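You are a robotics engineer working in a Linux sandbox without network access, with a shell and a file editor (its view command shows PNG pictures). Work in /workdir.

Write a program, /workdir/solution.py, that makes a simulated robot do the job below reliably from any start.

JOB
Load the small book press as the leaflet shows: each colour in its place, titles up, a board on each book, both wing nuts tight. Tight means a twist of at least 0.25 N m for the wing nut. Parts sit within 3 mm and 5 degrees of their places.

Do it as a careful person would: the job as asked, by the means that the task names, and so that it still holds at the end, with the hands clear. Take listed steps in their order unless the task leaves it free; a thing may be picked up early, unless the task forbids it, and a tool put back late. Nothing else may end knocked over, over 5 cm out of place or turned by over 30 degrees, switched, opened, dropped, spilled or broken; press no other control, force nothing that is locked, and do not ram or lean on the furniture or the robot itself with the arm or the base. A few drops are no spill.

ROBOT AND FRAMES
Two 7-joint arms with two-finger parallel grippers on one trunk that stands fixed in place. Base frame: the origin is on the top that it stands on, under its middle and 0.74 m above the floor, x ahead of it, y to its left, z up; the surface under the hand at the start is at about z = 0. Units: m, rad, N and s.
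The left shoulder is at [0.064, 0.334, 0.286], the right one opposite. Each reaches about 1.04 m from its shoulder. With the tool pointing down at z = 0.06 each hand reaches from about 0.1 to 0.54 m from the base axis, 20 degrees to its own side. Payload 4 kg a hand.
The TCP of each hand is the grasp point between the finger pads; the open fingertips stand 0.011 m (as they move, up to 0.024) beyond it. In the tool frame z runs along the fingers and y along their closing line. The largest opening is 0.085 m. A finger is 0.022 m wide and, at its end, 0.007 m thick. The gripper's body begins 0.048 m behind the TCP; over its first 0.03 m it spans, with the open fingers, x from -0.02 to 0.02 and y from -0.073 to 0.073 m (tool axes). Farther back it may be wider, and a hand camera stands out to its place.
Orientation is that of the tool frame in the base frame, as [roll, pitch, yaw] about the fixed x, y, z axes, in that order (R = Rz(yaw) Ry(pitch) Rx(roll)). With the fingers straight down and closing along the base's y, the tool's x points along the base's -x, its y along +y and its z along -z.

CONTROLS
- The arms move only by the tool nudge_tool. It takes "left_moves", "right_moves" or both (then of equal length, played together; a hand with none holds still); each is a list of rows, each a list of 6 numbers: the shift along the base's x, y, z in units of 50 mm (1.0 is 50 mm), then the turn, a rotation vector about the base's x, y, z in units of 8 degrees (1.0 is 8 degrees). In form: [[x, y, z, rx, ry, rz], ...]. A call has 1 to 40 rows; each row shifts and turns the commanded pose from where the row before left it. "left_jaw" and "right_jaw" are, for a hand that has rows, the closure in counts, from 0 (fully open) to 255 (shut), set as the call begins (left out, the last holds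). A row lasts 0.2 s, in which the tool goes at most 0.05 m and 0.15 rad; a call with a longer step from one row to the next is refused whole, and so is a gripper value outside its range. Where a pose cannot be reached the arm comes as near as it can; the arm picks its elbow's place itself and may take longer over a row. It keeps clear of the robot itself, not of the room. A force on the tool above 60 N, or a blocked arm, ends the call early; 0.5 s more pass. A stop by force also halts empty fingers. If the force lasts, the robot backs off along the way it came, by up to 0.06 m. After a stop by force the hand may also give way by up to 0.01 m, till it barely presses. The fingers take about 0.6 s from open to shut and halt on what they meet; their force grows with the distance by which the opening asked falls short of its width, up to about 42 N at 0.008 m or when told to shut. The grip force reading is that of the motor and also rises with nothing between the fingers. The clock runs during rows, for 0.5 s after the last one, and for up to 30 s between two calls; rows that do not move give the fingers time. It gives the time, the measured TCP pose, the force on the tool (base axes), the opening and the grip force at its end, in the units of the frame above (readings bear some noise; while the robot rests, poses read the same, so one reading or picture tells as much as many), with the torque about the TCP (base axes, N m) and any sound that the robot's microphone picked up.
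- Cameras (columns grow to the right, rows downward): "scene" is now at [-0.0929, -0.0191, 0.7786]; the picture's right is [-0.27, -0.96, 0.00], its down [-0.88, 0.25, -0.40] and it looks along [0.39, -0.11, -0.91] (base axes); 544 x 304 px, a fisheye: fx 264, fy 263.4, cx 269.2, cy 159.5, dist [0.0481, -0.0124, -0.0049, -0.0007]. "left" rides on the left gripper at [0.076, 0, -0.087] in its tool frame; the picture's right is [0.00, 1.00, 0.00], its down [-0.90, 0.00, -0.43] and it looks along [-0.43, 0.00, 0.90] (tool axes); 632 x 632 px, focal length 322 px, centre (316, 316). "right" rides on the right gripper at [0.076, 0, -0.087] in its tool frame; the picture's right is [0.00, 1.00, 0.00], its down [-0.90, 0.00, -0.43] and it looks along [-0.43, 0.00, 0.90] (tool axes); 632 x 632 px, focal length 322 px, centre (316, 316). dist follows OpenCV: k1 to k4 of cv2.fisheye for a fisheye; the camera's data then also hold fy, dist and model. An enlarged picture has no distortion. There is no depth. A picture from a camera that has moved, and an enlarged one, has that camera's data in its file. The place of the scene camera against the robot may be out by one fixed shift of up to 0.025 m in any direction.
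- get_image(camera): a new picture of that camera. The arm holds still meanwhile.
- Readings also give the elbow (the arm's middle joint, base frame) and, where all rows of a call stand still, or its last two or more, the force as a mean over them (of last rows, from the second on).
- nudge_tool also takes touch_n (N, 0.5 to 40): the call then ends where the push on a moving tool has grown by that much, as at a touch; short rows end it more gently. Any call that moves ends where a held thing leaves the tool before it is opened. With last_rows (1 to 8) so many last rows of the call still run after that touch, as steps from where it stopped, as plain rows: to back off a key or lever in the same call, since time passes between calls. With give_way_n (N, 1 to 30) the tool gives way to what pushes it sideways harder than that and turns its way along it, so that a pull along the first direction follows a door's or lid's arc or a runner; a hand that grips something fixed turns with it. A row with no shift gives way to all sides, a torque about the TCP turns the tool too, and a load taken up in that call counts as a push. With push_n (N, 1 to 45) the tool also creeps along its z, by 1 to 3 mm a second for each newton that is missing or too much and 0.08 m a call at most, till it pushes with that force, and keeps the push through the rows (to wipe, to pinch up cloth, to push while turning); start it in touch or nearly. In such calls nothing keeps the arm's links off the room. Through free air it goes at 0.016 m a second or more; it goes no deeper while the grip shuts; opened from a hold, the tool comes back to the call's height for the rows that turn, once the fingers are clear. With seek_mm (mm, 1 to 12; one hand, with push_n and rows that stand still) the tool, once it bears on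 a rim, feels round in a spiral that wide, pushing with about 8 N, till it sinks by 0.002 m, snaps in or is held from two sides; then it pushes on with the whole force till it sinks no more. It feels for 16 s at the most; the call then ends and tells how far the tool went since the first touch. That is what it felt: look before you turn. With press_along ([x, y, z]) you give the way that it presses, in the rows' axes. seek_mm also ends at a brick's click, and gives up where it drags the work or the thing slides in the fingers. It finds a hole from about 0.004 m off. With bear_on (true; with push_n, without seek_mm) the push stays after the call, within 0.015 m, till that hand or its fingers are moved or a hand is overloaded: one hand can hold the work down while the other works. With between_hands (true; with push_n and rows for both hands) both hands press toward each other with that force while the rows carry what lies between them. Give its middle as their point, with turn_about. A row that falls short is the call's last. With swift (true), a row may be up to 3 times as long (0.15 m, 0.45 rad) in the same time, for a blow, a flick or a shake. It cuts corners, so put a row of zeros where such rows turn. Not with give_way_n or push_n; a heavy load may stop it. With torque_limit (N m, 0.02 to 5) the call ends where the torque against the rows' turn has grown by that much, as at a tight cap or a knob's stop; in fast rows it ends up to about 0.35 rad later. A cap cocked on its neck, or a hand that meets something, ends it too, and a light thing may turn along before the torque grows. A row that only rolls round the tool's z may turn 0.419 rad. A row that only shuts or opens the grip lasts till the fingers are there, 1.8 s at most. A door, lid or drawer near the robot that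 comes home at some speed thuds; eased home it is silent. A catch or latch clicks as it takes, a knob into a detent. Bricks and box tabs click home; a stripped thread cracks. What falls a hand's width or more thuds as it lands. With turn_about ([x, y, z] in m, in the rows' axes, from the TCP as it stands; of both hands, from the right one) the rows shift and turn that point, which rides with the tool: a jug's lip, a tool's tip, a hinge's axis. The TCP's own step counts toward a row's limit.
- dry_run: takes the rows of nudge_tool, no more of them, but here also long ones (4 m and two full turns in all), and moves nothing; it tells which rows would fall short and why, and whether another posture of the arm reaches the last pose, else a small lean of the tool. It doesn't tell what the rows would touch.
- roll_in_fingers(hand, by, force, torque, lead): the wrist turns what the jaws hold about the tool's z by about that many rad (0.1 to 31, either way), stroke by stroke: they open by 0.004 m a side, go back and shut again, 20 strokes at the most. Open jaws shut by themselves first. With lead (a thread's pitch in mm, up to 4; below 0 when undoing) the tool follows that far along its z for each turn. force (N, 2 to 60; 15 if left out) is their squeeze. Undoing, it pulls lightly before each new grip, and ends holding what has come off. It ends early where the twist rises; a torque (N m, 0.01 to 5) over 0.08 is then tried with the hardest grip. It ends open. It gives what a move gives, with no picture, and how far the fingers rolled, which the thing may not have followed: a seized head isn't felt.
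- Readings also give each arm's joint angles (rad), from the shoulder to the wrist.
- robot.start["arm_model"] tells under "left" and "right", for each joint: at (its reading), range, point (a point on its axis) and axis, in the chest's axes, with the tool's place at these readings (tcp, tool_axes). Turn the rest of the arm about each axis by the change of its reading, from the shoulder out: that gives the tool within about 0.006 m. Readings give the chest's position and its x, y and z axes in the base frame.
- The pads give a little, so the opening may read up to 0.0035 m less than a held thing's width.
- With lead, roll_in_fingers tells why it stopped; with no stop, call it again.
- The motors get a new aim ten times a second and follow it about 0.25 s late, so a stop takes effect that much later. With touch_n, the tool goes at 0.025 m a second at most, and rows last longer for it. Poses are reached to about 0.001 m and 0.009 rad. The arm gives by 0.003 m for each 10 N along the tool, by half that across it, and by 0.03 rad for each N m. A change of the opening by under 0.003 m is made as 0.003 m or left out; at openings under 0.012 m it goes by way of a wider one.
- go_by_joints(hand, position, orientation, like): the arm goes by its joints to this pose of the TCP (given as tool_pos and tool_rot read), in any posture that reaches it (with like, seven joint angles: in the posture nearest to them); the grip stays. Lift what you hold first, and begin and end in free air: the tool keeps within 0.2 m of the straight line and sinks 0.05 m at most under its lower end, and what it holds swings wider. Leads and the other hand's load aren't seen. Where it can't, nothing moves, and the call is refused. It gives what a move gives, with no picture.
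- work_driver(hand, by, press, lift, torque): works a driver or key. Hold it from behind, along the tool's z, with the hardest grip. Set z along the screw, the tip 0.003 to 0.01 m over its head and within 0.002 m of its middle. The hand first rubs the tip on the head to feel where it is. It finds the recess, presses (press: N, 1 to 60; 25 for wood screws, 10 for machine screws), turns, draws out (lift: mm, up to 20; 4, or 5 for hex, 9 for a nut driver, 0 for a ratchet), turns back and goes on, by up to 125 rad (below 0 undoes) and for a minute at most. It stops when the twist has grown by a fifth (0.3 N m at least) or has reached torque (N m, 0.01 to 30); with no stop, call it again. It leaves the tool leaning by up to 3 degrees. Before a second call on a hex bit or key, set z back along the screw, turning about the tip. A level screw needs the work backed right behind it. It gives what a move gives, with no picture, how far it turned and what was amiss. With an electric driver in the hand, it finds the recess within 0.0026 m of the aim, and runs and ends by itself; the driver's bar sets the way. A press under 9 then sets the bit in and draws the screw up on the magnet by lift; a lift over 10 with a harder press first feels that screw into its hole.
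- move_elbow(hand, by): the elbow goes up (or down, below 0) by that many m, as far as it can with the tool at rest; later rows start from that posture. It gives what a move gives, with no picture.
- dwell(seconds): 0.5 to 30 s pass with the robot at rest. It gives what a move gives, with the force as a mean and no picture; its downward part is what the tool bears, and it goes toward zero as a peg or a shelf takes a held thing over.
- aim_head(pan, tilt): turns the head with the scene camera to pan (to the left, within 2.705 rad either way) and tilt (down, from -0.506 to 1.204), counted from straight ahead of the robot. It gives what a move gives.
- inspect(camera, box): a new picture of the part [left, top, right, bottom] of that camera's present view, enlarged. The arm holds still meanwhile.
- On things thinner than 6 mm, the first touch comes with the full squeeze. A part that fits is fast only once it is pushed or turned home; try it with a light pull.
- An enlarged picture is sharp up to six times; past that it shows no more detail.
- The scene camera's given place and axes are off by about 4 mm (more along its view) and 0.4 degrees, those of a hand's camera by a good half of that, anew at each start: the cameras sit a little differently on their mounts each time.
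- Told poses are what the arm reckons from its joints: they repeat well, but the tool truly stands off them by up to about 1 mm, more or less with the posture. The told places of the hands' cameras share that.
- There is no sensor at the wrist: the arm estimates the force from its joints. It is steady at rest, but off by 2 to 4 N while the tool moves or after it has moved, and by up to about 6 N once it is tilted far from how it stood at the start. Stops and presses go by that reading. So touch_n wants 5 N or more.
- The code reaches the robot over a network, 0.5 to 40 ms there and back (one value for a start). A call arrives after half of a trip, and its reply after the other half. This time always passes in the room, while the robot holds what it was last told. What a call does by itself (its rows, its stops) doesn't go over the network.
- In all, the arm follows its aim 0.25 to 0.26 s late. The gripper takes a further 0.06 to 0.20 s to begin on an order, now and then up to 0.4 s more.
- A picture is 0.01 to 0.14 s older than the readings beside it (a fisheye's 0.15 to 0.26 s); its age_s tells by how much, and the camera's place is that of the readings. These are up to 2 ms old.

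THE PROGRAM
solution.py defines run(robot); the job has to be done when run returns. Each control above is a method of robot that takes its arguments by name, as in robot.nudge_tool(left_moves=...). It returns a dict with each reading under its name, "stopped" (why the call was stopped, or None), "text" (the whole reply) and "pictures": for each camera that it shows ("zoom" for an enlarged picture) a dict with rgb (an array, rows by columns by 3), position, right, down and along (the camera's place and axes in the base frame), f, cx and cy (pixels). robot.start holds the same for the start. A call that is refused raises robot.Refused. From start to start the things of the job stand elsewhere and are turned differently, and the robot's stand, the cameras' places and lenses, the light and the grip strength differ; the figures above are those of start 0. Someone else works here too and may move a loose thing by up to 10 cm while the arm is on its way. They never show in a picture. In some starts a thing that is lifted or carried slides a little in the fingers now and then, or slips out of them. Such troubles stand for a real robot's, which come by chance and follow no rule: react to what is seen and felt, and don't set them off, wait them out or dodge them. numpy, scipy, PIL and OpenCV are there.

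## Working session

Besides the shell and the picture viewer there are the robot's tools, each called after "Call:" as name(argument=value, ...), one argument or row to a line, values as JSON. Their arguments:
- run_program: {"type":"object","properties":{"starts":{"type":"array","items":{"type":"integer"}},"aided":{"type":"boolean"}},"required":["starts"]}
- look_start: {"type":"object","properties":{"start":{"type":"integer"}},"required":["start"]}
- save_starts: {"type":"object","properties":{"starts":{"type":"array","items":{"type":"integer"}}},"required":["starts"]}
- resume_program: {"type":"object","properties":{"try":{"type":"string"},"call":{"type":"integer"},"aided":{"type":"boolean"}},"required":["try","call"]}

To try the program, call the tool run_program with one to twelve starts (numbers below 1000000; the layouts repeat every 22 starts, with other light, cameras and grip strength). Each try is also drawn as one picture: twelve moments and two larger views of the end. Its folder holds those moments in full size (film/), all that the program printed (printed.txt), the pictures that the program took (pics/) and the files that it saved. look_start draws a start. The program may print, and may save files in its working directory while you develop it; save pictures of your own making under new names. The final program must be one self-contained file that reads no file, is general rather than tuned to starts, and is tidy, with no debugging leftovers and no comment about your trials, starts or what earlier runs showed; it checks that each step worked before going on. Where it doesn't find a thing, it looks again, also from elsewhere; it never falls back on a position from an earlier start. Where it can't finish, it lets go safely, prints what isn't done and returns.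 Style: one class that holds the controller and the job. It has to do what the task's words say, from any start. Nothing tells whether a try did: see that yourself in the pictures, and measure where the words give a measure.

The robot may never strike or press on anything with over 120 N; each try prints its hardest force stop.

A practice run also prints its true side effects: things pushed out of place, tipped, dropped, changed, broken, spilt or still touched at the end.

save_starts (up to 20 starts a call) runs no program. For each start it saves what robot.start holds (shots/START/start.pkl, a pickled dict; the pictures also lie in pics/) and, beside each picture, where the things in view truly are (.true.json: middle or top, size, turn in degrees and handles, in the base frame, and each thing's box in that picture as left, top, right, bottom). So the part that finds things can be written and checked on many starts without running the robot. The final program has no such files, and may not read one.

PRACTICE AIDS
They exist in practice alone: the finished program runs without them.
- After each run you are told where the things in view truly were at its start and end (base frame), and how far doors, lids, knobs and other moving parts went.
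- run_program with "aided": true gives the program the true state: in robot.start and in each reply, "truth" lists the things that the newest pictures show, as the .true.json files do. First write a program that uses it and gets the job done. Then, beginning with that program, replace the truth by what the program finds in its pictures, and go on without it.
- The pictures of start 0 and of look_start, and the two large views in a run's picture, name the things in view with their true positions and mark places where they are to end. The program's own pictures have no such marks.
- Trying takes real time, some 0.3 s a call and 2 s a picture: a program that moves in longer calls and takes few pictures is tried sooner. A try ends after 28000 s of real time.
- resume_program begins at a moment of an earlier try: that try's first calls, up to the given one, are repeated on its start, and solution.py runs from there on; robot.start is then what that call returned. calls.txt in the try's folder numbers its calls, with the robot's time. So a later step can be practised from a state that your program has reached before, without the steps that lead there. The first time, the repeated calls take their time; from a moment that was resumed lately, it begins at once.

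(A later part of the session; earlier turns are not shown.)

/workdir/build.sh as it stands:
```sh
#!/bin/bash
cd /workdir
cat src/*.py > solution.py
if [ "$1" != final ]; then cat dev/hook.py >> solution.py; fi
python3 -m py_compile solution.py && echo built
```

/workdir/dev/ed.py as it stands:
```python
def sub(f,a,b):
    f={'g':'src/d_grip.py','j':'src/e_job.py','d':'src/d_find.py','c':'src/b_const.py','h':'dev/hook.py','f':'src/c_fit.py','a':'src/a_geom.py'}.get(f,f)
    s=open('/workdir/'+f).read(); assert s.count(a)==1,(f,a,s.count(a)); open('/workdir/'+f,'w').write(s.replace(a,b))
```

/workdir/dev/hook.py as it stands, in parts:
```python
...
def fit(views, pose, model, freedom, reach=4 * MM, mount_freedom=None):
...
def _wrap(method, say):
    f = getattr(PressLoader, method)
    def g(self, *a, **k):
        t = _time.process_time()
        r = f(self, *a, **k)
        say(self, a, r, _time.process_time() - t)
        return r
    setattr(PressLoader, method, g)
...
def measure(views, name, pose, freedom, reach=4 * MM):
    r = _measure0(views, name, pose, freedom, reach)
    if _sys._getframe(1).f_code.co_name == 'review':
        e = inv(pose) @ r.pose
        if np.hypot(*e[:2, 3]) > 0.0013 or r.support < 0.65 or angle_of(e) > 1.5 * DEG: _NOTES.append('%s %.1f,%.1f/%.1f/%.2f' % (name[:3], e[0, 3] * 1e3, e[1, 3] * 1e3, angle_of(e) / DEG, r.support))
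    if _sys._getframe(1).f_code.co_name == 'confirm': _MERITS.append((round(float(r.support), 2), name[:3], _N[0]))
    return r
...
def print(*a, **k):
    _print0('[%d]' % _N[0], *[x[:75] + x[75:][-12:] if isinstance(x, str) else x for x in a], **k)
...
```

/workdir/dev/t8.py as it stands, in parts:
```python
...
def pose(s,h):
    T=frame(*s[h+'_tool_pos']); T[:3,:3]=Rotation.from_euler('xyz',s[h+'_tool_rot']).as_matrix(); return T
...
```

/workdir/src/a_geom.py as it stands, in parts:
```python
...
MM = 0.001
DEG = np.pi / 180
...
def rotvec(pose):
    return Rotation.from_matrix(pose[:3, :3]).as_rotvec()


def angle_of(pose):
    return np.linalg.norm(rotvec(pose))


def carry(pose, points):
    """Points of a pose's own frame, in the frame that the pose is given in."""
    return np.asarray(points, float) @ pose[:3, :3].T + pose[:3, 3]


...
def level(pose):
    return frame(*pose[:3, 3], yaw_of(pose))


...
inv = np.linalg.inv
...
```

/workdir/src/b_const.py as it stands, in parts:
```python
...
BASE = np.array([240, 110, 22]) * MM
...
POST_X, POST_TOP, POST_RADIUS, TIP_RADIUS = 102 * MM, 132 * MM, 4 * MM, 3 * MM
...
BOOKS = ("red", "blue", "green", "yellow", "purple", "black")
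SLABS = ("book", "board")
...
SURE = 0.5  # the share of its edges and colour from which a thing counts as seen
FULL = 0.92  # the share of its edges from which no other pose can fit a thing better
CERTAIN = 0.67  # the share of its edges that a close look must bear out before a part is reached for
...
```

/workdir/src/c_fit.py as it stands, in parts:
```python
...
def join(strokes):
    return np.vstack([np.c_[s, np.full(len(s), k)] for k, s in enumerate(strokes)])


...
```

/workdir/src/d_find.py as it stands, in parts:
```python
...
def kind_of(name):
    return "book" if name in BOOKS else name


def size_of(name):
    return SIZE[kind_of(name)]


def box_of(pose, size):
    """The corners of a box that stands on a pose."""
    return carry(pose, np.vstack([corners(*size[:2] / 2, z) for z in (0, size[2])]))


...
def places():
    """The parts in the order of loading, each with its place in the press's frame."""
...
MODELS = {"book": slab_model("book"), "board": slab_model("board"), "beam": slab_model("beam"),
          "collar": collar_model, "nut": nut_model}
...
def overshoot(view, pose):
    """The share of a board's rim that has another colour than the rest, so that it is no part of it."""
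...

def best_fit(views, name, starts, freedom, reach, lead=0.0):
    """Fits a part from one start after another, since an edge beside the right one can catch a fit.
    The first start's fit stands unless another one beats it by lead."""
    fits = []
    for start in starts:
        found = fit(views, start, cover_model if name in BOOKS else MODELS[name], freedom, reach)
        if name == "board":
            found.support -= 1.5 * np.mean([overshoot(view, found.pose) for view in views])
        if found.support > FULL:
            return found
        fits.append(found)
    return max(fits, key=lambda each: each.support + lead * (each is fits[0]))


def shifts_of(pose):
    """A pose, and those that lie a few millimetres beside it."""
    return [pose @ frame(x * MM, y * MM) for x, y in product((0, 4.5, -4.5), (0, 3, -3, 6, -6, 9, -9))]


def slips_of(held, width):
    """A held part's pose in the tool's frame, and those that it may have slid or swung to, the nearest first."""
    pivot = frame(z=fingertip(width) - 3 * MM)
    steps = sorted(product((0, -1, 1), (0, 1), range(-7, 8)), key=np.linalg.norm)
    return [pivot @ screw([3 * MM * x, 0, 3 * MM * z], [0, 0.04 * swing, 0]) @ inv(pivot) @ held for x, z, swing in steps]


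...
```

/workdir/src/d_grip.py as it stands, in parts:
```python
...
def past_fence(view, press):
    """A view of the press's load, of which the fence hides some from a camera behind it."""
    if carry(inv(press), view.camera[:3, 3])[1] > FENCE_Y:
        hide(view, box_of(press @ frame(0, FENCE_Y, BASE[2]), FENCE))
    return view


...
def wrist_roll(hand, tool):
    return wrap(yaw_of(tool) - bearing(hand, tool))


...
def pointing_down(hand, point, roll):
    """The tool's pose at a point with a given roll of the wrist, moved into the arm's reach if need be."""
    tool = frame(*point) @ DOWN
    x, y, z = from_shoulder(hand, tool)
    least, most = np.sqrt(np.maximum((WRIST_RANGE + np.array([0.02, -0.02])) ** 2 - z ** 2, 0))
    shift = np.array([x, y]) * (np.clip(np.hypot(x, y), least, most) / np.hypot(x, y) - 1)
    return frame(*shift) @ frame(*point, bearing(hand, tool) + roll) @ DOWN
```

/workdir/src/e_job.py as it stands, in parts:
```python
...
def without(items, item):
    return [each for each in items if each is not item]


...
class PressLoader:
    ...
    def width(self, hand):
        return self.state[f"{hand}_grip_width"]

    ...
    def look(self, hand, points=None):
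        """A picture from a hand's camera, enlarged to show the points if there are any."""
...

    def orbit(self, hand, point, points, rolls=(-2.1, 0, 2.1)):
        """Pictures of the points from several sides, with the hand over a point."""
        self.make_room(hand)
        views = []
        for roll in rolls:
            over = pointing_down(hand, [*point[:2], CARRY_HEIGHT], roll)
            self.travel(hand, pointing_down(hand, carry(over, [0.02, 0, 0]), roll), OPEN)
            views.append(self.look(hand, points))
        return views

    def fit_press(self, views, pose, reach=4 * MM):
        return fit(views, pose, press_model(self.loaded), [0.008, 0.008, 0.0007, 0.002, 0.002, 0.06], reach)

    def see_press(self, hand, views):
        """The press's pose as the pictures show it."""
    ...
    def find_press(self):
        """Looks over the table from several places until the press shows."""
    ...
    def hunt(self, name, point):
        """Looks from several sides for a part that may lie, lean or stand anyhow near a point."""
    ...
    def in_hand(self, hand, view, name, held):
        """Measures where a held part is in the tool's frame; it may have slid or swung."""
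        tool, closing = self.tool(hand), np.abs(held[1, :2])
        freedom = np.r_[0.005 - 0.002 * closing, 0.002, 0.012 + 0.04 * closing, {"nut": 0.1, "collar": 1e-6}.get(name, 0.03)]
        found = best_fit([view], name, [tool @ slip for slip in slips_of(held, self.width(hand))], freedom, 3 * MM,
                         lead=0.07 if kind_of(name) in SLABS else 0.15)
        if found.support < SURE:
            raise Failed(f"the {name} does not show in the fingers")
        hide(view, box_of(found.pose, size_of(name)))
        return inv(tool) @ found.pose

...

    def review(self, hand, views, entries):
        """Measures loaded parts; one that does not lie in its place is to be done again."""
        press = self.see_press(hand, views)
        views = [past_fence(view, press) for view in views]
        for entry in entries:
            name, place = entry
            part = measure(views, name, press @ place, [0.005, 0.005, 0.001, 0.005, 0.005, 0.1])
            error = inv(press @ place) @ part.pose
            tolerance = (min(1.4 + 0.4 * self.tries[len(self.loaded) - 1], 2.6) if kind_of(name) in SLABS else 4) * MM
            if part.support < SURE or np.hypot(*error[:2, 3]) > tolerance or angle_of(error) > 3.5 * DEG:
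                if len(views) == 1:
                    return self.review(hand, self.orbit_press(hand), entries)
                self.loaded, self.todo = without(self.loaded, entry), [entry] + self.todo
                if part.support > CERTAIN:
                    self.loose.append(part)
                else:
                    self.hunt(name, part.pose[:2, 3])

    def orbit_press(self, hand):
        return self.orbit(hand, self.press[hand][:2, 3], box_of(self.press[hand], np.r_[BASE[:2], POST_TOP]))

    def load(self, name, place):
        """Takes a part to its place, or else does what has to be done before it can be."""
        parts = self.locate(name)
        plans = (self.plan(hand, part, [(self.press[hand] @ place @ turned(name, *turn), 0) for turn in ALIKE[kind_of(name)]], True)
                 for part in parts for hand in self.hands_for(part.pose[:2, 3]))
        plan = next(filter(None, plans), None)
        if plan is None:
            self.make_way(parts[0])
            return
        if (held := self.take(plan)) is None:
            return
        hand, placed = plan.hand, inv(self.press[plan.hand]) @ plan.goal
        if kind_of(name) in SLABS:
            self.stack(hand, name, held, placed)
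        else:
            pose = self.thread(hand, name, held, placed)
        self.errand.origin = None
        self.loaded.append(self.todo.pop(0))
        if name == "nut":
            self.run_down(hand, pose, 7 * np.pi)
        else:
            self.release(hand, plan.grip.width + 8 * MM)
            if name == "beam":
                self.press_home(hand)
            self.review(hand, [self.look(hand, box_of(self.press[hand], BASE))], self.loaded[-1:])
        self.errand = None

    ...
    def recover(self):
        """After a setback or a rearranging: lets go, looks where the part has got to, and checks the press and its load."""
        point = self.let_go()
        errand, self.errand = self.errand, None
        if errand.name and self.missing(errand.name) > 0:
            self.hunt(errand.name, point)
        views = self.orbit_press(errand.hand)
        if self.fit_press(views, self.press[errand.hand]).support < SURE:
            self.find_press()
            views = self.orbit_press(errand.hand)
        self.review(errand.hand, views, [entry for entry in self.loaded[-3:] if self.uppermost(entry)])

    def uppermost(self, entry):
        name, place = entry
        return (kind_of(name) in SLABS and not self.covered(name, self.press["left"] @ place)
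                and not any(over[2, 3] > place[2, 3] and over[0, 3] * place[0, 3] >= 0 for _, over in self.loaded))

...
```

```bash
cd /workdir && python - <<'E'
import sys; sys.path.insert(0,'dev')
from ed import sub
sub('d','''def best_fit(views, name, starts, freedom, reach, lead=0.0):
    """Fits a part from one start after another, since an edge beside the right one can catch a fit.
    The first start's fit stands unless another one beats it by lead."""
    fits = []
    for start in starts:
        found = fit(views, start, cover_model if name in BOOKS else MODELS[name], freedom, reach)
        if name == "board":
            found.support -= 1.5 * np.mean([overshoot(view, found.pose) for view in views])
        if found.support > FULL:
            return found
        fits.append(found)
    return max(fits, key=lambda each: each.support + lead * (each is fits[0]))
''','''def best_fit(views, name, starts, freedom, reach):
    """Fits a part from one start after another, since an edge beside the right one can catch a fit.
    The first start is the likeliest, so its fit stands unless another one is clearly better."""
    fits = []
    for start in starts:
        found = fit(views, start, cover_model if name in BOOKS else MODELS[name], freedom, reach)
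        if name == "board":
            found.strength -= 1.5 * np.mean([overshoot(view, found.pose) for view in views])
        fits.append(found)
        if found.strength > FULL:
            break
    return max(fits, key=lambda each: each.strength + 0.07 * (each is fits[0]))
''')
sub('c','FULL = 0.92  # the share of its edges from which no other pose can fit a thing better','FULL = 0.94  # the share of its edges from which no other pose can fit a thing better')
sub('j','''        found = best_fit([view], name, [tool @ slip for slip in slips_of(held, self.width(hand))], freedom, 3 * MM,
                         lead=0.07 if kind_of(name) in SLABS else 0.15)
''','''        found = best_fit([view], name, [tool @ slip for slip in slips_of(held, self.width(hand))], freedom, 3 * MM)
''')
sub('j','''    def orbit(self, hand, point, points, rolls=(-2.1, 0, 2.1)):
        """Pictures of the points from several sides, with the hand over a point."""
''','''    def orbit(self, hand, point, points, rolls=(-2.1, 0, 2.1), aside=0.096):
        """Pictures of the points from several sides, with the camera so far aside from over a point."""
''')
sub('j','pointing_down(hand, carry(over, [0.02, 0, 0]), roll)','pointing_down(hand, carry(over, [aside - self.mount[hand][0, 3], 0, 0]), roll)')
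s=open('src/e_job.py').read()
a=s.index('    def review(self'); b=s.index('    def orbit_press')
s=s[:a]+'''    def review(self, hand, entry):
        """Measures a loaded part from straight above, where the layers under it do not show, and in
        doubt from the sides as well. If it does not lie in its place, it is to be done again."""
        name, place = entry
        freedom = [0.005, 0.005, 0.001, 0.005, 0.005, 0.1]
        tolerance = (min(1.3 + 0.3 * self.tries[len(self.loaded) - 1], 2.5) if kind_of(name) in SLABS else 4) * MM
        views = []
        for manner in ({"rolls": [wrist_roll(hand, self.aim[hand])], "aside": 0}, {}):
            more = self.orbit(hand, (self.press[hand] @ place)[:2, 3], box_of(self.press[hand], BASE), **manner)
            press = self.see_press(hand, more)
            views += [past_fence(view, press) for view in more]
            part = measure(views, name, best_fit(views, name, shifts_of(press @ place), freedom, 3 * MM).pose, freedom, 1 * MM)
            error = inv(press @ place) @ part.pose
            if part.support > CERTAIN and np.hypot(*error[:2, 3]) < tolerance and angle_of(error) < 3 * DEG:
                return
        self.loaded, self.todo = without(self.loaded, entry), [entry] + self.todo
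        if part.support > CERTAIN:
            self.loose.append(part)
        else:
            self.hunt(name, part.pose[:2, 3])

'''+s[s.index('    def load(self'):]
open('src/e_job.py','w').write(s)
sub('j','self.review(hand, [self.look(hand, box_of(self.press[hand], BASE))], self.loaded[-1:])','self.review(hand, self.loaded[-1])')
sub('j','''        views = self.orbit_press(errand.hand)
        if self.fit_press(views, self.press[errand.hand]).support < SURE:
            self.find_press()
            views = self.orbit_press(errand.hand)
        self.review(errand.hand, views, [entry for entry in self.loaded[-3:] if self.uppermost(entry)])
''','''        press = self.press[errand.hand]
        views = self.orbit(errand.hand, press[:2, 3], box_of(press, np.r_[BASE[:2], POST_TOP]))
        try:
            self.see_press(errand.hand, views)
        except Failed:
            self.find_press()
        for entry in [entry for entry in self.loaded[-3:] if self.uppermost(entry)]:
            self.review(errand.hand, entry)
''')
E
grep -n "orbit_press" src/*.py dev/*.py; sed -n '/^_measure0/,/^_MERITS/p' dev/hook.py
```

```text
_measure0 = measure
def measure(views, name, pose, freedom, reach=4 * MM):
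    r = _measure0(views, name, pose, freedom, reach)
    if _sys._getframe(1).f_code.co_name == 'review':
        e = inv(pose) @ r.pose
        if np.hypot(*e[:2, 3]) > 0.0013 or r.support < 0.65 or angle_of(e) > 1.5 * DEG: _NOTES.append('%s %.1f,%.1f/%.1f/%.2f' % (name[:3], e[0, 3] * 1e3, e[1, 3] * 1e3, angle_of(e) / DEG, r.support))
    if _sys._getframe(1).f_code.co_name == 'confirm': _MERITS.append((round(float(r.support), 2), name[:3], _N[0]))
    return r
_MERITS = []
```

```bash
cd /workdir && python - <<'E'
import sys; sys.path.insert(0,'dev')
from ed import sub
sub('h','''        e = inv(pose) @ r.pose
        if np.hypot(*e[:2, 3]) > 0.0013 or r.support < 0.65''','''        _l = _sys._getframe(1).f_locals; e = inv(_l['press'] @ _l['place']) @ r.pose
        _REVIEWS.append((_N[0], name, len(views), _l['press'], _l['place'], r.pose, r.support))
        if np.hypot(*e[:2, 3]) > 0.0013 or r.support < 0.8''')
sub('h','''_MERITS = []
''','''_MERITS = []; _REVIEWS = []; _TRUTH = []
def _truth(tag):
    def say(s, a, r, t):
        if 'truth' in s.robot.start:
            _TRUTH.append((_N[0], tag, s.loaded[-1][0] if s.loaded else '', s.robot.get_image(camera='scene')['truth']))
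    return say
for _m in ('review', 'thread', 'press_home', 'run_down', 'pull_tight'): _wrap(_m, _truth(_m))
''')
sub('h','hunts=_HUNTS,','hunts=_HUNTS, reviews=_REVIEWS, truth=_TRUTH,')
E
./build.sh
```

```text
built
```

Call:
run_program(
  starts=[55,48,45],
  aided=true,
)

```text
start 55: the program ran to its end; ended at 1326 s after 831 calls; force stops 0; side effects: none; picture: runs/041_start55/film.png
truly, at the start (base frame, m): small book press middle [0.339, -0.132, 0.066], turned 28.0 degrees; miniature book middle [0.349, 0.156, 0.011], turned -87.0 degrees; pressing board middle [0.253, -0.31, 0.009], turned -95.0 degrees; miniature book middle [0.25, 0.237, 0.011], turned -92.0 degrees; pressing board middle [0.249, -0.392, 0.009], turned -92.0 degrees; miniature book middle [0.252, 0.073, 0.011], turned -88.0 degrees; pressing board middle [0.245, -0.474, 0.009], turned -90.0 degrees; miniature book middle [0.35, 0.074, 0.011], turned -87.0 degrees; pressing board middle [0.351, -0.315, 0.009], turned -95.0 degrees; miniature book middle [0.251, 0.155, 0.011], turned -92.0 degrees; pressing board middle [0.347, -0.397, 0.009], turned -92.0 degrees; miniature book middle [0.348, 0.238, 0.011], turned -88.0 degrees; pressing board middle [0.343, -0.479, 0.009], turned -90.0 degrees; press beam middle [0.43, -0.401, 0.013], turned -93.0 degrees; steel collar middle [0.429, 0.182, 0.009], turned -89.0 degrees; steel collar middle [0.429, 0.132, 0.009], turned -89.0 degrees
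truly, at the end (base frame, m): small book press middle [0.339, -0.132, 0.066], turned 27.0 degrees; miniature book middle [0.301, -0.151, 0.029], turned 28.0 degrees; pressing board middle [0.301, -0.152, 0.086], turned 28.0 degrees; miniature book middle [0.377, -0.113, 0.029], turned 27.0 degrees; pressing board middle [0.301, -0.151, 0.04], turned 28.0 degrees; miniature book middle [0.302, -0.152, 0.052], turned 28.0 degrees; pressing board middle [0.376, -0.112, 0.04], turned 27.0 degrees; miniature book middle [0.377, -0.113, 0.052], turned 27.0 degrees; pressing board middle [0.376, -0.113, 0.063], turned 28.0 degrees; miniature book middle [0.302, -0.151, 0.075], turned 28.0 degrees; pressing board middle [0.302, -0.152, 0.063], turned 28.0 degrees; miniature book middle [0.377, -0.112, 0.075], turned 28.0 degrees; pressing board middle [0.377, -0.112, 0.086], turned 28.0 degrees; press beam middle [0.34, -0.131, 0.1], turned 27.0 degrees; steel collar middle [0.249, -0.178, 0.113], turned -122.0 degrees; wing nut middle [0.248, -0.179, 0.13], turned 170.0 degrees
[42] survey 4s 17 least merit 0.79
[831] The press is loaded and both wing nuts are tight.
Jl14 | Jl174 | col 0.8,-0.1/0.0/0.70 | col -0.4,0.4/0.0/0.72 | g3.4@131 | g2.9@134 | g-0.1@60 | T0.30 | g0.0@33 | T0.36 | g0.5@174 | T0.55 | g-0.2@145 | T0.67 | g-0.3@172 | T0.79 | Jl831 least confirms [(0.78, 'nut', 395), (0.82, 'bla', 243), (0.82, 'boa', 111), (0.82, 'boa', 114)]
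calls 831 cpu 51

start 48: the program ran to its end; ended at 1594 s after 990 calls; force stops 0; side effects: none; picture: runs/041_start48/film.png
truly, at the start (base frame, m): small book press middle [0.306, -0.188, 0.066], turned -23.0 degrees; miniature book middle [0.36, 0.108, 0.011], turned -91.0 degrees; pressing board middle [0.254, -0.37, 0.009], turned -100.0 degrees; miniature book middle [0.267, 0.195, 0.011], turned -96.0 degrees; pressing board middle [0.242, -0.451, 0.009], turned -97.0 degrees; miniature book middle [0.258, 0.031, 0.011], turned -92.0 degrees; pressing board middle [0.231, -0.532, 0.009], turned -95.0 degrees; miniature book middle [0.356, 0.026, 0.011], turned -91.0 degrees; pressing board middle [0.351, -0.384, 0.009], turned -100.0 degrees; miniature book middle [0.262, 0.113, 0.011], turned -96.0 degrees; pressing board middle [0.339, -0.465, 0.009], turned -97.0 degrees; miniature book middle [0.364, 0.19, 0.011], turned -92.0 degrees; pressing board middle [0.328, -0.546, 0.009], turned -95.0 degrees; press beam middle [0.422, -0.477, 0.013], turned -98.0 degrees; steel collar middle [0.442, 0.129, 0.009], turned -93.0 degrees; steel collar middle [0.439, 0.079, 0.009], turned -93.0 degrees
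truly, at the end (base frame, m): small book press middle [0.305, -0.188, 0.066], turned -23.0 degrees; miniature book middle [0.267, -0.172, 0.029], turned -23.0 degrees; pressing board middle [0.345, -0.205, 0.04], turned -23.0 degrees; miniature book middle [0.346, -0.205, 0.029], turned -23.0 degrees; pressing board middle [0.346, -0.205, 0.063], turned -23.0 degrees; miniature book middle [0.267, -0.172, 0.052], turned -23.0 degrees; pressing board middle [0.346, -0.205, 0.086], turned -23.0 degrees; miniature book middle [0.345, -0.205, 0.052], turned -23.0 degrees; pressing board middle [0.269, -0.172, 0.086], turned -23.0 degrees; miniature book middle [0.267, -0.172, 0.075], turned -23.0 degrees; pressing board middle [0.269, -0.171, 0.04], turned -23.0 degrees; miniature book middle [0.345, -0.204, 0.075], turned -23.0 degrees; pressing board middle [0.268, -0.172, 0.063], turned -23.0 degrees; press beam middle [0.306, -0.189, 0.099], turned -23.0 degrees; steel collar middle [0.399, -0.228, 0.113], turned -116.0 degrees; wing nut middle [0.211, -0.148, 0.129], turned -4.0 degrees
[43] survey 4s 17 least merit 0.81
[91] Setback: the board is not where it was seen.
[103] hunt board [ 0.37  -0.388] 8s [([0.352, -0.384, 0.004], 1, 0.95)]
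[333] Setback: the board is not where it was seen.
[345] hunt board [ 0.251 -0.533] 8s [([0.303, -0.505, 0.004], 0, 0.96)]
[990] The press is loaded and both wing nuts are tight.
Jr5 | Jl15 | blu 1.4,-0.3/0.2/1.00 | boa 1.4,0.9/0.2/1.00 | boa 2.1,0.1/0.2/1.00 | boa 1.8,0.0/0.2/0.83 | Jl231 | Jr353 | bea 1.6,-0.3/0.3/0.87 | Jr438 | col 0.3,-1.4/0.0/0.81 | col 0.3,-0.5/0.0/0.74 | Jl626 | g3.2@68 | Jr665 | g2.8@155 | g0.1@40 | T0.07 | Jr752 | g-0.0@74 | T0.54 | g-1.0@119 | T0.20 | g-0.7@9 | T0.57 | g-0.5@50 | T1.33 | g0.3@9 | T0.79 | Jr990 least confirms [(0.12, 'boa', 333), (0.64, 'boa', 91), (0.77, 'boa', 171), (0.82, 'boa', 364)]
calls 990 cpu 65

start 45: the program ran to its end; ended at 1310 s after 849 calls; force stops 0; side effects: none; picture: runs/041_start45/film.png
truly, at the start (base frame, m): small book press middle [0.328, -0.129, 0.066], turned -129.0 degrees; miniature book middle [0.37, 0.17, 0.011], turned -88.0 degrees; pressing board middle [0.272, -0.328, 0.009], turned -92.0 degrees; miniature book middle [0.272, 0.252, 0.011], turned -93.0 degrees; pressing board middle [0.272, -0.41, 0.009], turned -89.0 degrees; miniature book middle [0.272, 0.088, 0.011], turned -89.0 degrees; pressing board middle [0.272, -0.492, 0.009], turned -87.0 degrees; miniature book middle [0.37, 0.088, 0.011], turned -88.0 degrees; pressing board middle [0.37, -0.328, 0.009], turned -92.0 degrees; miniature book middle [0.272, 0.17, 0.011], turned -93.0 degrees; pressing board middle [0.37, -0.41, 0.009], turned -89.0 degrees; miniature book middle [0.37, 0.252, 0.011], turned -89.0 degrees; pressing board middle [0.37, -0.492, 0.009], turned -87.0 degrees; press beam middle [0.453, -0.41, 0.013], turned -90.0 degrees; steel collar middle [0.45, 0.195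, 0.009], turned -90.0 degrees; steel collar middle [0.45, 0.145, 0.009], turned -90.0 degrees
truly, at the end (base frame, m): small book press middle [0.328, -0.129, 0.066], turned -129.0 degrees; miniature book middle [0.355, -0.097, 0.029], turned -129.0 degrees; pressing board middle [0.354, -0.097, 0.04], turned -129.0 degrees; miniature book middle [0.302, -0.161, 0.029], turned -129.0 degrees; pressing board middle [0.354, -0.097, 0.086], turned -129.0 degrees; miniature book middle [0.355, -0.096, 0.052], turned -129.0 degrees; pressing board middle [0.303, -0.16, 0.086], turned -129.0 degrees; miniature book middle [0.302, -0.161, 0.052], turned -129.0 degrees; pressing board middle [0.355, -0.097, 0.063], turned -129.0 degrees; miniature book middle [0.354, -0.096, 0.075], turned -128.0 degrees; pressing board middle [0.303, -0.161, 0.063], turned -129.0 degrees; miniature book middle [0.303, -0.16, 0.075], turned -129.0 degrees; pressing board middle [0.302, -0.162, 0.04], turned -129.0 degrees; press beam middle [0.328, -0.13, 0.1], turned 51.0 degrees; steel collar middle [0.263, -0.208, 0.113], turned -130.0 degrees; steel collar middle [0.392, -0.05, 0.113], turned -101.0 degrees
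[42] survey 4s 17 least merit 0.73
[849] The press is loaded and both wing nuts are tight.
Jl14 | Jr221 | col 0.8,-0.2/0.0/0.77 | col -0.2,0.9/0.0/0.72 | g2.9@140 | g2.8@154 | g0.4@21 | T-0.00 | g-0.6@64 | T0.20 | g0.1@98 | T0.55 | g-0.4@142 | T0.78 | g-0.1@33 | T0.71 | Jl849 least confirms [(0.82, 'boa', 201), (0.82, 'boa', 269), (0.82, 'boa', 290), (0.82, 'nut', 471)]
calls 849 cpu 42
```

```bash
cd /workdir && cat > dev/rv.py <<'E'
"""rv.py RUN: review results against the truth, and the press poses from all fits"""
import sys,pickle,glob,numpy as np
exec(''.join(open(f).read() for f in sorted(glob.glob('/workdir/src/*.py'))))
np.set_printoptions(suppress=True,precision=1,linewidth=200,sign=' ',floatmode='fixed')
def err(a,b):
    e=inv(a)@b; return np.r_[e[:3,3]*1e3,rotvec(e)/DEG]
for run in sorted(glob.glob('/workdir/runs/'+sys.argv[1]+'*')):
    D=pickle.load(open(run+'/log.pkl','rb')); L={e[0]:e for e in D['log']}; print(run)
    P=[x for x in D['fits'] if x['model'].startswith('press_model')]
    ref=level(D['reviews'][0][3])
    last=0
    for n,name,nv,press,place,pose,sup in D['reviews']:
        pre=[x for x in P if last<x['n']<n and L[x['n']][1]=='get_image']; last=n
        e=err(press@place,pose)
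        print(n,L[n][2]['camera'][0],name.ljust(6),nv,'err',e[[0,1,5]],'%.2f'%sup,'press top',err(ref,press)[[0,1,2,5]],'press in-hand',err(ref,pre[-1]['pose'])[[0,1,2,5]] if pre else '','part',err(ref@place,pose)[:2])
    if len(sys.argv)>2:
        for n,tag,name,T in D['truth']:
            T=T['things'] if isinstance(T,dict) else T
            p=[t for t in T if t['name']=='small book press'][0]
            out=[]
            for nm,place in list(places())[:13]:
                c=carry(ref@place,[0,0,size_of(nm)[2]/2]); t=min(T,key=lambda t:np.linalg.norm(t['centre']-c))
                d=ref[:3,:3].T@(t['centre']-c)*1e3
                out.append('%4.1f,%4.1f'%tuple(d[:2]) if np.linalg.norm(d)<7 else '    -    ')
            if n>D['reviews'][11][0]-3: print(n,tag[:8].ljust(8),'%4.1f,%4.1f'%tuple((ref[:3,:3].T@(p['centre']-ref[:3,3]))[:2]*1e3),'|'.join(out))
E
python dev/rv.py 041_start48 t; python dev/rv.py 041_start55 t;  python dev/rv.py 041_start45
```

```text
/workdir/runs/041_start48
63 l red    1 err [ 0.0 -0.1  0.1] 1.00 press top [-0.0  0.0  0.0 -0.0] press in-hand [ 0.0 -0.1  0.2  0.0] part [ 0.0 -0.1]
84 l blue   1 err [ 1.4 -0.3  0.2] 1.00 press top [-0.2 -0.3  0.4  0.0] press in-hand [-0.0 -0.4  0.0 -0.0] part [ 1.2 -0.6]
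111 r red    1 err [-0.4 -0.1  0.0] 1.00 press top [ 0.8 -0.2 -0.5 -0.1] press in-hand  part [ 0.4 -0.2]
114 r blue   1 err [ 1.1 -0.3  0.2] 1.00 press top [ 0.3 -0.1 -0.2 -0.2] press in-hand  part [ 1.5 -0.5]
135 r board  1 err [ 1.4  0.9 -0.2] 1.00 press top [ 0.9  0.1 -0.6 -0.3] press in-hand [ 0.6 -0.4  0.0 -0.2] part [ 2.3  1.2]
156 r board  1 err [ 2.1  0.1  0.2] 1.00 press top [-0.2 -0.3 -0.4 -0.1] press in-hand [ 0.4 -0.1 -0.5 -0.3] part [ 1.9 -0.3]
162 r board  4 err [ 1.8  0.0  0.1] 0.83 press top [ 0.7  0.0 -0.2 -0.2] press in-hand  part [ 2.5 -0.1]
183 r board  1 err [ 0.2 -0.5  0.2] 1.00 press top [ 0.4 -0.0 -0.1 -0.0] press in-hand [ 0.4  0.2 -0.6 -0.3] part [ 0.6 -0.5]
205 l green  1 err [ 1.0 -0.0 -0.2] 1.00 press top [-0.4  0.1  0.2  0.0] press in-hand [-0.2  0.1  0.0 -0.0] part [ 0.7  0.0]
228 l yellow 1 err [ 0.9 -0.5 -0.4] 0.99 press top [-0.3 -0.1  0.4  0.0] press in-hand [ 0.1 -0.5  0.1 -0.0] part [ 0.6 -0.6]
253 r board  1 err [ 0.8  0.2  0.4] 1.00 press top [ 0.7  0.2 -0.8 -0.3] press in-hand [ 0.6  0.0  0.0 -0.2] part [ 1.5  0.7]
276 r board  1 err [ 0.9  0.4  0.1] 1.00 press top [ 0.2  0.2 -0.1 -0.1] press in-hand [ 0.2 -0.1 -0.3 -0.2] part [ 1.1  0.5]
300 l purple 1 err [-0.4 -0.2  0.1] 1.00 press top [ 0.1 -0.5 -0.1 -0.0] press in-hand [-0.1 -0.1  0.4  0.1] part [-0.4 -0.6]
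323 l black  1 err [ 1.1  0.2  0.4] 0.99 press top [-0.7 -0.2  0.6  0.0] press in-hand [-0.3 -0.1  0.4  0.2] part [ 0.4  0.1]
355 r purple 1 err [-0.8 -0.6  0.1] 0.95 press top [ 0.9 -0.3 -0.5 -0.1] press in-hand  part [ 0.1 -0.8]
358 r black  1 err [ 0.4 -0.0  0.5] 0.99 press top [ 0.4 -0.0 -0.2 -0.2] press in-hand  part [ 0.8 -0.2]
379 r board  1 err [ 0.9  0.3  0.2] 1.00 press top [ 0.8  0.1 -0.7 -0.3] press in-hand [ 0.7 -0.3 -0.1 -0.2] part [ 1.7  0.6]
400 r board  1 err [ 1.2  0.1  0.3] 1.00 press top [ 0.5  0.2 -0.2 -0.1] press in-hand [ 0.2  0.0 -0.2 -0.2] part [ 1.7  0.3]
435 r beam   1 err [ 1.6 -0.3  0.3] 0.87 press top [ 0.9  0.1 -0.5 -0.5] press in-hand [ 0.4  0.2 -0.3  0.1] part [ 2.5 -0.2]
465 l collar 1 err [ 0.3 -1.4  0.0] 0.81 press top [-0.2  0.3  0.3 -0.2] press in-hand  part [ 0.1 -0.8]
488 l collar 1 err [ 0.3 -0.5 -0.0] 0.74 press top [ 0.2 -0.4  0.3  0.2] press in-hand  part [ 0.6 -0.4]
276 review    0.2,-0.4 -0.3, 0.1|    -    | 1.5, 0.9| 0.8,-0.8|-0.3, 0.1| 0.8,-0.8| 0.6, 0.5| 0.4, 0.1|    -    |    -    |    -    |    -    |    -    
300 review    0.2,-0.4     -    | 1.7,-0.4| 1.5, 0.9| 0.8,-0.8| 0.1,-0.8| 0.8,-0.8| 1.0,-0.4| 0.4, 0.1| 0.1,-0.8|    -    |    -    |    -    |    -    
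323 review    0.2,-0.4     -    |    -    | 1.5, 0.9| 0.8,-0.8| 0.1,-0.8| 0.8,-0.8| 1.0,-0.4| 0.8,-0.8| 0.1,-0.8| 0.4, 0.1|    -    |    -    |    -    
355 review    0.2,-0.4     -    | 1.7,-0.4| 1.5, 0.9| 0.8,-0.8| 0.1,-0.8| 0.8,-0.8| 1.0,-0.4| 0.8,-0.8| 0.1,-0.8| 0.4, 0.1|    -    |    -    |    -    
358 review    0.2,-0.4     -    |    -    | 1.5, 0.9| 0.8,-0.8| 0.1,-0.8| 0.8,-0.8| 1.0,-0.4| 0.8,-0.8| 0.1,-0.8| 0.4, 0.1|    -    |    -    |    -    
379 review    0.2,-0.4     -    |    -    | 1.5, 0.9| 0.8,-0.8| 0.1,-0.8| 0.8,-0.8| 1.0,-0.4| 0.8,-0.8| 0.1,-0.8| 0.4, 0.1| 1.9,-0.1|    -    |    -    
400 review    0.2,-0.4  0.1,-0.8|    -    | 1.5, 0.9| 0.8,-0.8| 0.1,-0.8| 0.8,-0.8| 1.0,-0.4| 0.8,-0.8| 0.1,-0.8| 0.4, 0.1| 1.9,-0.1| 1.7,-0.4|    -    
419 thread    0.2,-0.4  0.1,-0.8|    -    | 1.5, 0.9| 0.8,-0.8| 0.1,-0.8| 0.8,-0.8| 1.0,-0.4| 1.7,-0.4| 0.1,-0.8| 0.4, 0.1| 1.9,-0.1| 1.7,-0.4|-0.3,-1.7
432 press_ho  0.2,-0.4  0.1,-0.8|    -    | 1.5, 0.9| 0.8,-0.8| 0.1,-0.8| 0.8,-0.8| 1.0,-0.4| 1.7,-0.4| 0.1,-0.8| 1.3, 0.5| 1.9,-0.1| 1.7,-0.4| 0.6,-1.3
435 review    0.2,-0.4  0.1,-0.8|    -    | 1.5, 0.9| 0.8,-0.8| 0.1,-0.8| 0.8,-0.8| 1.0,-0.4| 1.7,-0.4| 0.1,-0.8| 1.3, 0.5| 1.9,-0.1| 1.7,-0.4| 0.6,-1.3
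460 thread    0.2,-0.4  0.1,-0.8|    -    | 1.5, 0.9| 0.8,-0.8| 0.1,-0.8| 0.8,-0.8| 1.0,-0.4| 1.7,-0.4| 0.1,-0.8| 1.3, 0.5| 1.5, 0.9| 1.7,-0.4| 0.6,-1.3
465 review    0.2,-0.4  0.1,-0.8| 1.7,-0.4| 1.5, 0.9| 0.8,-0.8| 0.1,-0.8| 0.8,-0.8| 1.0,-0.4| 1.7,-0.4| 0.1,-0.8| 1.3, 0.5| 1.9,-0.1| 1.7,-0.4| 0.6,-1.3
483 thread    0.2,-0.4  0.1,-0.8| 1.7,-0.4| 1.5, 0.9| 0.8,-0.8| 0.1,-0.8| 0.8,-0.8| 1.0,-0.4| 1.7,-0.4| 0.1,-0.8| 1.3, 0.5| 1.9,-0.1| 1.7,-0.4| 0.6,-1.3
488 review    0.2,-0.4  0.1,-0.8| 1.7,-0.4| 1.5, 0.9| 0.8,-0.8| 0.1,-0.8| 0.8,-0.8| 1.0,-0.4| 1.7,-0.4| 0.1,-0.8| 1.3, 0.5| 1.9,-0.1| 1.7,-0.4| 0.6,-1.3
510 thread   -0.7,-0.8  0.1,-0.8|    -    | 1.5, 0.9| 0.8,-0.8| 0.1,-0.8| 0.8,-0.8| 1.0,-0.4| 1.7,-0.4| 0.1,-0.8| 1.3, 0.5| 1.9,-0.1| 1.7,-0.4| 0.6,-1.3
557 run_down -0.7,-0.8  0.1,-0.8|    -    | 1.5, 0.9| 0.8,-0.8| 0.1,-0.8| 0.8,-0.8| 1.0,-0.4| 1.7,-0.4| 0.1,-0.8| 1.3, 0.5| 1.9,-0.1| 1.7,-0.4| 0.6,-1.3
579 thread   -0.7,-0.8  0.1,-0.8| 1.7,-0.4| 1.5, 0.9| 0.8,-0.8| 0.1,-0.8| 0.8,-0.8| 1.0,-0.4| 1.7,-0.4| 0.1,-0.8| 1.3, 0.5| 1.9,-0.1| 1.7,-0.4| 0.6,-1.3
623 run_down  0.2,-0.4  0.1,-0.8| 1.7,-0.4| 1.5, 0.9| 0.8,-0.8| 0.1,-0.8| 0.8,-0.8| 1.0,-0.4| 1.7,-0.4| 0.1,-0.8| 1.3, 0.5| 1.5, 0.9| 2.6,-0.1| 0.6,-1.3
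662 run_down -0.7,-0.8  0.1,-0.8|    -    | 1.5, 0.9| 0.8,-0.8| 0.1,-0.8| 0.8,-0.8| 1.0,-0.4| 1.7,-0.4| 0.1,-0.8| 1.3, 0.5| 1.9,-0.1| 1.7,-0.4| 0.2,-0.4
700 run_down -0.7,-0.8  0.1,-0.8| 1.7,-0.4| 1.5, 0.9| 0.8,-0.8| 0.1,-0.8| 0.8,-0.8| 1.0,-0.4| 1.7,-0.4| 0.1,-0.8| 1.3, 0.5| 1.9,-0.1| 1.7,-0.4| 0.2,-0.4
749 pull_tig -0.7,-0.8  0.1,-0.8|    -    | 1.5, 0.9| 0.8,-0.8| 0.1,-0.8| 0.8,-0.8| 1.0,-0.4| 1.7,-0.4| 0.1,-0.8| 1.3, 0.5| 1.9,-0.1| 2.6,-0.1| 0.6,-1.3
805 pull_tig -0.7,-0.8  0.1,-0.8| 1.7,-0.4| 1.5, 0.9| 0.8,-0.8| 0.1,-0.8| 0.8,-0.8| 1.0,-0.4| 1.7,-0.4| 0.1,-0.8| 1.3, 0.5| 1.5, 0.9| 1.7,-0.4| 0.6,-1.3
862 pull_tig -0.7,-0.8  0.1,-0.8|    -    | 1.5, 0.9| 0.8,-0.8| 0.1,-0.8| 0.8,-0.8| 1.0,-0.4| 1.7,-0.4| 0.1,-0.8| 1.3, 0.5| 1.5, 0.9| 1.7,-0.4| 0.6,-1.3
892 pull_tig -0.7,-0.8  0.1,-0.8| 1.7,-0.4| 1.5, 0.9| 0.8,-0.8| 0.1,-0.8| 0.8,-0.8| 1.0,-0.4| 1.7,-0.4| 0.1,-0.8| 0.4, 0.1| 1.5, 0.9| 1.7,-0.4| 0.6,-1.3
952 pull_tig -0.7,-0.8  0.1,-0.8|    -    | 1.5, 0.9| 0.8,-0.8| 0.1,-0.8| 0.8,-0.8| 1.0,-0.4| 1.7,-0.4| 0.1,-0.8| 0.8,-0.8| 1.9,-0.1| 1.7,-0.4| 0.6,-1.3
987 pull_tig -0.7,-0.8  0.1,-0.8| 1.7,-0.4| 1.5, 0.9| 0.8,-0.8| 0.1,-0.8| 0.8,-0.8| 1.0,-0.4| 1.7,-0.4| 0.1,-0.8| 0.4, 0.1| 1.9,-0.1| 1.7,-0.4| 0.6,-1.3
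/workdir/runs/041_start55
62 l red    1 err [-0.4 -0.3  0.1] 1.00 press top [ 0.0 -0.0  0.0  0.0] press in-hand [-0.1  0.1  0.1  0.0] part [-0.4 -0.3]
83 l blue   1 err [ 0.8 -0.7 -0.2] 1.00 press top [-0.4 -0.3  0.2  0.1] press in-hand [-0.5 -0.2  0.4 -0.1] part [ 0.4 -0.9]
105 r board  1 err [-0.0 -0.0  0.7] 1.00 press top [ 1.3  0.8 -0.4 -0.2] press in-hand [ 0.7  0.8 -0.1  0.2] part [ 1.3  1.0]
128 r board  1 err [ 0.6  0.0 -0.3] 0.98 press top [ 1.0  1.2  0.3 -0.1] press in-hand [ 1.1  1.3  0.0 -0.1] part [ 1.6  1.1]
150 l green  1 err [ 0.2 -0.6  0.1] 1.00 press top [-0.1 -0.1  0.0  0.1] press in-hand [ 0.1  0.2  0.0 -0.0] part [ 0.1 -0.8]
171 l yellow 1 err [ 0.4 -0.6 -0.1] 0.97 press top [-0.2 -0.1  0.4  0.1] press in-hand [-0.3 -0.3  0.1 -0.0] part [ 0.2 -0.7]
194 r board  1 err [ 0.1 -0.1  0.4] 1.00 press top [ 1.4  0.9 -0.4 -0.3] press in-hand [ 0.9  0.8 -0.0  0.1] part [ 1.6  1.0]
215 r board  1 err [ 0.1 -0.7  0.2] 1.00 press top [ 1.3  0.9 -0.4 -0.2] press in-hand [ 1.1  1.1  0.0 -0.0] part [ 1.3  0.1]
237 l purple 1 err [-0.3 -0.4  0.1] 1.00 press top [ 0.0  0.6  0.8  0.1] press in-hand [-0.1  0.3  0.3 -0.1] part [-0.2  0.1]
258 l black  1 err [ 0.5 -0.2  0.2] 1.00 press top [-0.4  0.3  0.1 -0.0] press in-hand [ 0.0  0.0  0.3  0.2] part [ 0.1  0.1]
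280 r board  1 err [-0.3 -0.3  0.4] 1.00 press top [ 1.6  0.9  0.1 -0.2] press in-hand [ 0.8  1.0  0.0  0.2] part [ 1.3  0.8]
301 r board  1 err [ 0.9  0.3  0.3] 0.96 press top [ 1.2  1.1 -0.4 -0.2] press in-hand [ 0.9  1.3  0.1  0.0] part [ 2.1  1.3]
341 r beam   1 err [ 0.0  0.1 -0.3] 0.98 press top [ 1.4  0.9  0.4 -0.2] press in-hand [ 1.6  1.0  0.1 -0.5] part [ 1.4  1.0]
366 l collar 1 err [ 0.8 -0.1  0.0] 0.70 press top [ 0.0  0.2  0.3 -0.2] press in-hand  part [ 0.9  0.4]
389 l collar 1 err [-0.4  0.4 -0.0] 0.72 press top [ 0.3 -0.3  0.8  0.0] press in-hand  part [-0.1  0.2]
301 review    0.8, 0.1  0.3, 0.9| 1.3,-0.7| 0.3, 0.9| 0.8, 0.7| 0.7,-0.4| 1.3,-0.7| 0.7,-0.4| 0.4,-0.2| 1.2, 0.5| 0.8, 0.7|-0.1, 0.1| 0.8, 0.7|    -    
325 thread    0.8, 0.1  0.3, 0.9| 1.7, 0.2| 0.3, 0.9| 1.3, 1.6| 0.7,-0.4| 1.7, 0.2| 0.7,-0.4| 0.4,-0.2| 1.2, 0.5| 1.7, 0.2|-0.1, 0.1| 1.7, 0.2| 2.1, 0.6
338 press_ho  0.8, 0.1  0.3, 0.9| 1.7, 0.2| 0.3, 0.9| 1.3, 1.6| 0.7,-0.4| 1.7, 0.2| 0.7,-0.4| 0.4,-0.2| 1.2, 0.5| 1.7, 0.2|-0.1, 0.1| 1.7, 0.2| 2.1, 0.6
341 review    0.8, 0.1  0.3, 0.9| 1.7, 0.2| 0.3, 0.9| 1.3, 1.6| 0.7,-0.4| 1.7, 0.2| 0.7,-0.4| 0.4,-0.2| 1.2, 0.5| 1.7, 0.2|-0.1, 0.1| 1.7, 0.2| 2.1, 0.6
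361 thread    0.8, 0.1  0.3, 0.9| 1.7, 0.2| 0.3, 0.9| 1.3, 1.6| 0.7,-0.4| 1.7, 0.2| 0.7,-0.4| 0.4,-0.2| 1.2, 0.5| 1.7, 0.2|-0.1, 0.1| 1.7, 0.2| 2.1, 0.6
366 review    0.8, 0.1  0.3, 0.9| 1.7, 0.2| 0.3, 0.9| 1.3, 1.6| 0.7,-0.4| 1.7, 0.2| 0.7,-0.4| 0.4,-0.2| 1.2, 0.5| 1.7, 0.2|-0.1, 0.1| 1.7, 0.2| 2.1, 0.6
384 thread    0.8, 0.1  0.3, 0.9| 1.7, 0.2| 0.3, 0.9| 1.3, 1.6| 0.7,-0.4| 1.7, 0.2| 0.7,-0.4| 0.4,-0.2| 1.2, 0.5| 1.7, 0.2|-0.1, 0.1| 1.7, 0.2| 2.1, 0.6
389 review    0.8, 0.1  0.3, 0.9| 1.7, 0.2| 0.3, 0.9| 1.3, 1.6| 0.7,-0.4| 1.7, 0.2| 0.7,-0.4| 0.4,-0.2| 1.2, 0.5| 1.7, 0.2|-0.1, 0.1| 1.7, 0.2| 2.1, 0.6
411 thread    0.8, 0.1  0.3, 0.9| 1.7, 0.2| 0.3, 0.9| 1.3, 1.6| 0.7,-0.4| 1.7, 0.2| 0.7,-0.4| 0.4,-0.2| 1.2, 0.5| 1.7, 0.2|-0.1, 0.1| 1.7, 0.2| 2.1, 0.6
460 run_down  0.8, 0.1  0.3, 0.9| 1.7, 0.2| 0.3, 0.9| 1.3, 1.6| 0.7,-0.4| 1.7, 0.2| 0.7,-0.4| 0.4,-0.2| 1.2, 0.5| 1.7, 0.2| 0.3, 0.9| 2.2, 1.1| 2.1, 0.6
477 thread    0.8, 0.1  0.3, 0.9| 1.7, 0.2| 0.3, 0.9| 1.3, 1.6| 0.7,-0.4| 1.7, 0.2| 0.7,-0.4| 0.4,-0.2| 1.2, 0.5| 1.7, 0.2| 0.3, 0.9| 2.2, 1.1| 2.1, 0.6
525 run_down  0.8, 0.1  0.3, 0.9| 1.7, 0.2| 0.3, 0.9| 1.3, 1.6| 0.7,-0.4| 1.7, 0.2| 0.7,-0.4| 0.4,-0.2| 1.2, 0.5| 1.7, 0.2|-0.1, 0.1| 1.7, 0.2| 2.1, 0.6
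565 run_down  0.8, 0.1  0.3, 0.9| 1.3,-0.7| 0.3, 0.9| 0.8, 0.7| 0.7,-0.4| 1.7, 0.2| 0.7,-0.4| 0.4,-0.2| 1.2, 0.5| 1.7, 0.2|-0.1, 0.1| 1.7, 0.2| 2.1, 0.6
604 run_down  0.8, 0.1  0.3, 0.9| 1.3,-0.7| 0.3, 0.9| 0.8, 0.7| 0.7,-0.4| 1.3,-0.7| 0.7,-0.4| 0.4,-0.2| 0.7,-0.4| 1.7, 0.2|-0.1, 0.1| 1.7, 0.2| 2.1, 0.6
657 pull_tig  0.8, 0.1  0.3, 0.9| 1.3,-0.7| 0.3, 0.9| 0.8, 0.7| 0.7,-0.4| 1.3,-0.7| 0.7,-0.4| 0.4,-0.2| 1.2, 0.5| 1.7, 0.2|-0.1, 0.1| 1.7, 0.2| 2.1, 0.6
708 pull_tig  0.8, 0.1  0.3, 0.9| 1.3,-0.7| 0.3, 0.9| 0.8, 0.7| 0.7,-0.4| 1.3,-0.7| 0.7,-0.4| 0.4,-0.2| 1.2, 0.5| 1.7, 0.2|-0.1, 0.1| 1.7, 0.2| 2.1, 0.6
738 pull_tig  0.8, 0.1  0.3, 0.9| 1.3,-0.7| 0.3, 0.9| 0.8, 0.7| 0.7,-0.4| 1.3,-0.7| 0.7,-0.4| 0.4,-0.2| 1.2, 0.5| 1.7, 0.2|-0.1, 0.1| 1.7, 0.2| 2.1, 0.6
798 pull_tig  0.8, 0.1  0.3, 0.9| 1.3,-0.7| 0.3, 0.9| 0.8, 0.7| 0.7,-0.4| 1.3,-0.7| 0.7,-0.4| 0.4,-0.2| 1.2, 0.5| 1.7, 0.2|-0.1, 0.1| 1.7, 0.2| 2.1, 0.6
828 pull_tig  0.8, 0.1  0.3, 0.9| 1.3,-0.7| 0.3, 0.9| 0.8, 0.7| 0.7,-0.4| 1.3,-0.7| 0.7,-0.4| 0.4,-0.2| 1.2, 0.5| 1.7, 0.2|-0.1, 0.1| 1.7, 0.2| 2.1, 0.6
/workdir/runs/041_start45
62 l red    1 err [-0.1  0.3  0.0] 1.00 press top [ 0.0  0.0  0.0 -0.0] press in-hand [-0.2  0.1  0.2 -0.0] part [-0.1  0.3]
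83 l blue   1 err [-0.3  0.4  0.0] 0.99 press top [ 0.2 -0.1  0.1 -0.0] press in-hand [ 0.0 -0.0  0.3 -0.0] part [-0.1  0.3]
107 r board  1 err [ 0.5  0.4 -0.3] 1.00 press top [ 0.1 -0.1  0.6 -0.0] press in-hand [-0.4 -0.3  0.5  0.0] part [ 0.6  0.2]
128 r board  1 err [-0.3  0.8 -0.1] 1.00 press top [-0.0 -0.2  0.4 -0.0] press in-hand [-0.4 -0.4  0.3 -0.0] part [-0.3  0.6]
152 l green  1 err [ 0.1  0.4 -0.2] 1.00 press top [ 0.1 -0.3 -0.1 -0.0] press in-hand [-0.1  0.1  0.1 -0.1] part [ 0.2  0.2]
173 l yellow 1 err [-0.3  0.3 -0.2] 0.93 press top [-0.1  0.0  0.3 -0.0] press in-hand [-0.0 -0.1  0.2 -0.1] part [-0.4  0.3]
195 r board  1 err [ 0.0  0.5 -0.0] 1.00 press top [-0.1 -0.1  0.8 -0.0] press in-hand [-0.5 -0.1  0.6 -0.1] part [-0.1  0.4]
218 r board  1 err [ 0.2  1.1 -0.2] 1.00 press top [-0.1 -0.6  0.4  0.0] press in-hand [-0.2 -0.1  0.4 -0.0] part [ 0.1  0.5]
241 l purple 1 err [ 0.0  0.3  0.5] 0.99 press top [-0.1  0.0 -0.3 -0.1] press in-hand [ 0.0  0.4  0.3 -0.0] part [-0.1  0.4]
262 l black  1 err [-0.2  0.3 -0.1] 1.00 press top [ 0.2  0.1  0.2 -0.0] press in-hand [ 0.1  0.1  0.2 -0.1] part [-0.1  0.3]
284 r board  1 err [ 0.2  0.4  0.2] 0.99 press top [-0.1 -0.4  0.6 -0.0] press in-hand [-0.5 -0.3  0.7 -0.0] part [ 0.1 -0.1]
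305 r board  1 err [-0.2  0.8 -0.1] 1.00 press top [-0.1 -0.2  0.4 -0.1] press in-hand [-0.5 -0.4  0.3 -0.0] part [-0.3  0.5]
342 r beam   1 err [-0.0  0.3  0.5] 1.00 press top [-1.7  0.0  0.4 -0.2] press in-hand [-0.2  0.1  0.4  0.1] part [-1.7  0.3]
371 l collar 1 err [ 0.8 -0.2 -0.0] 0.77 press top [-0.0 -0.1  0.6  0.0] press in-hand  part [ 0.7 -0.3]
395 l collar 1 err [-0.2  0.9 -0.0] 0.72 press top [-0.3  0.0  0.6 -0.0] press in-hand  part [-0.6  0.9]
```

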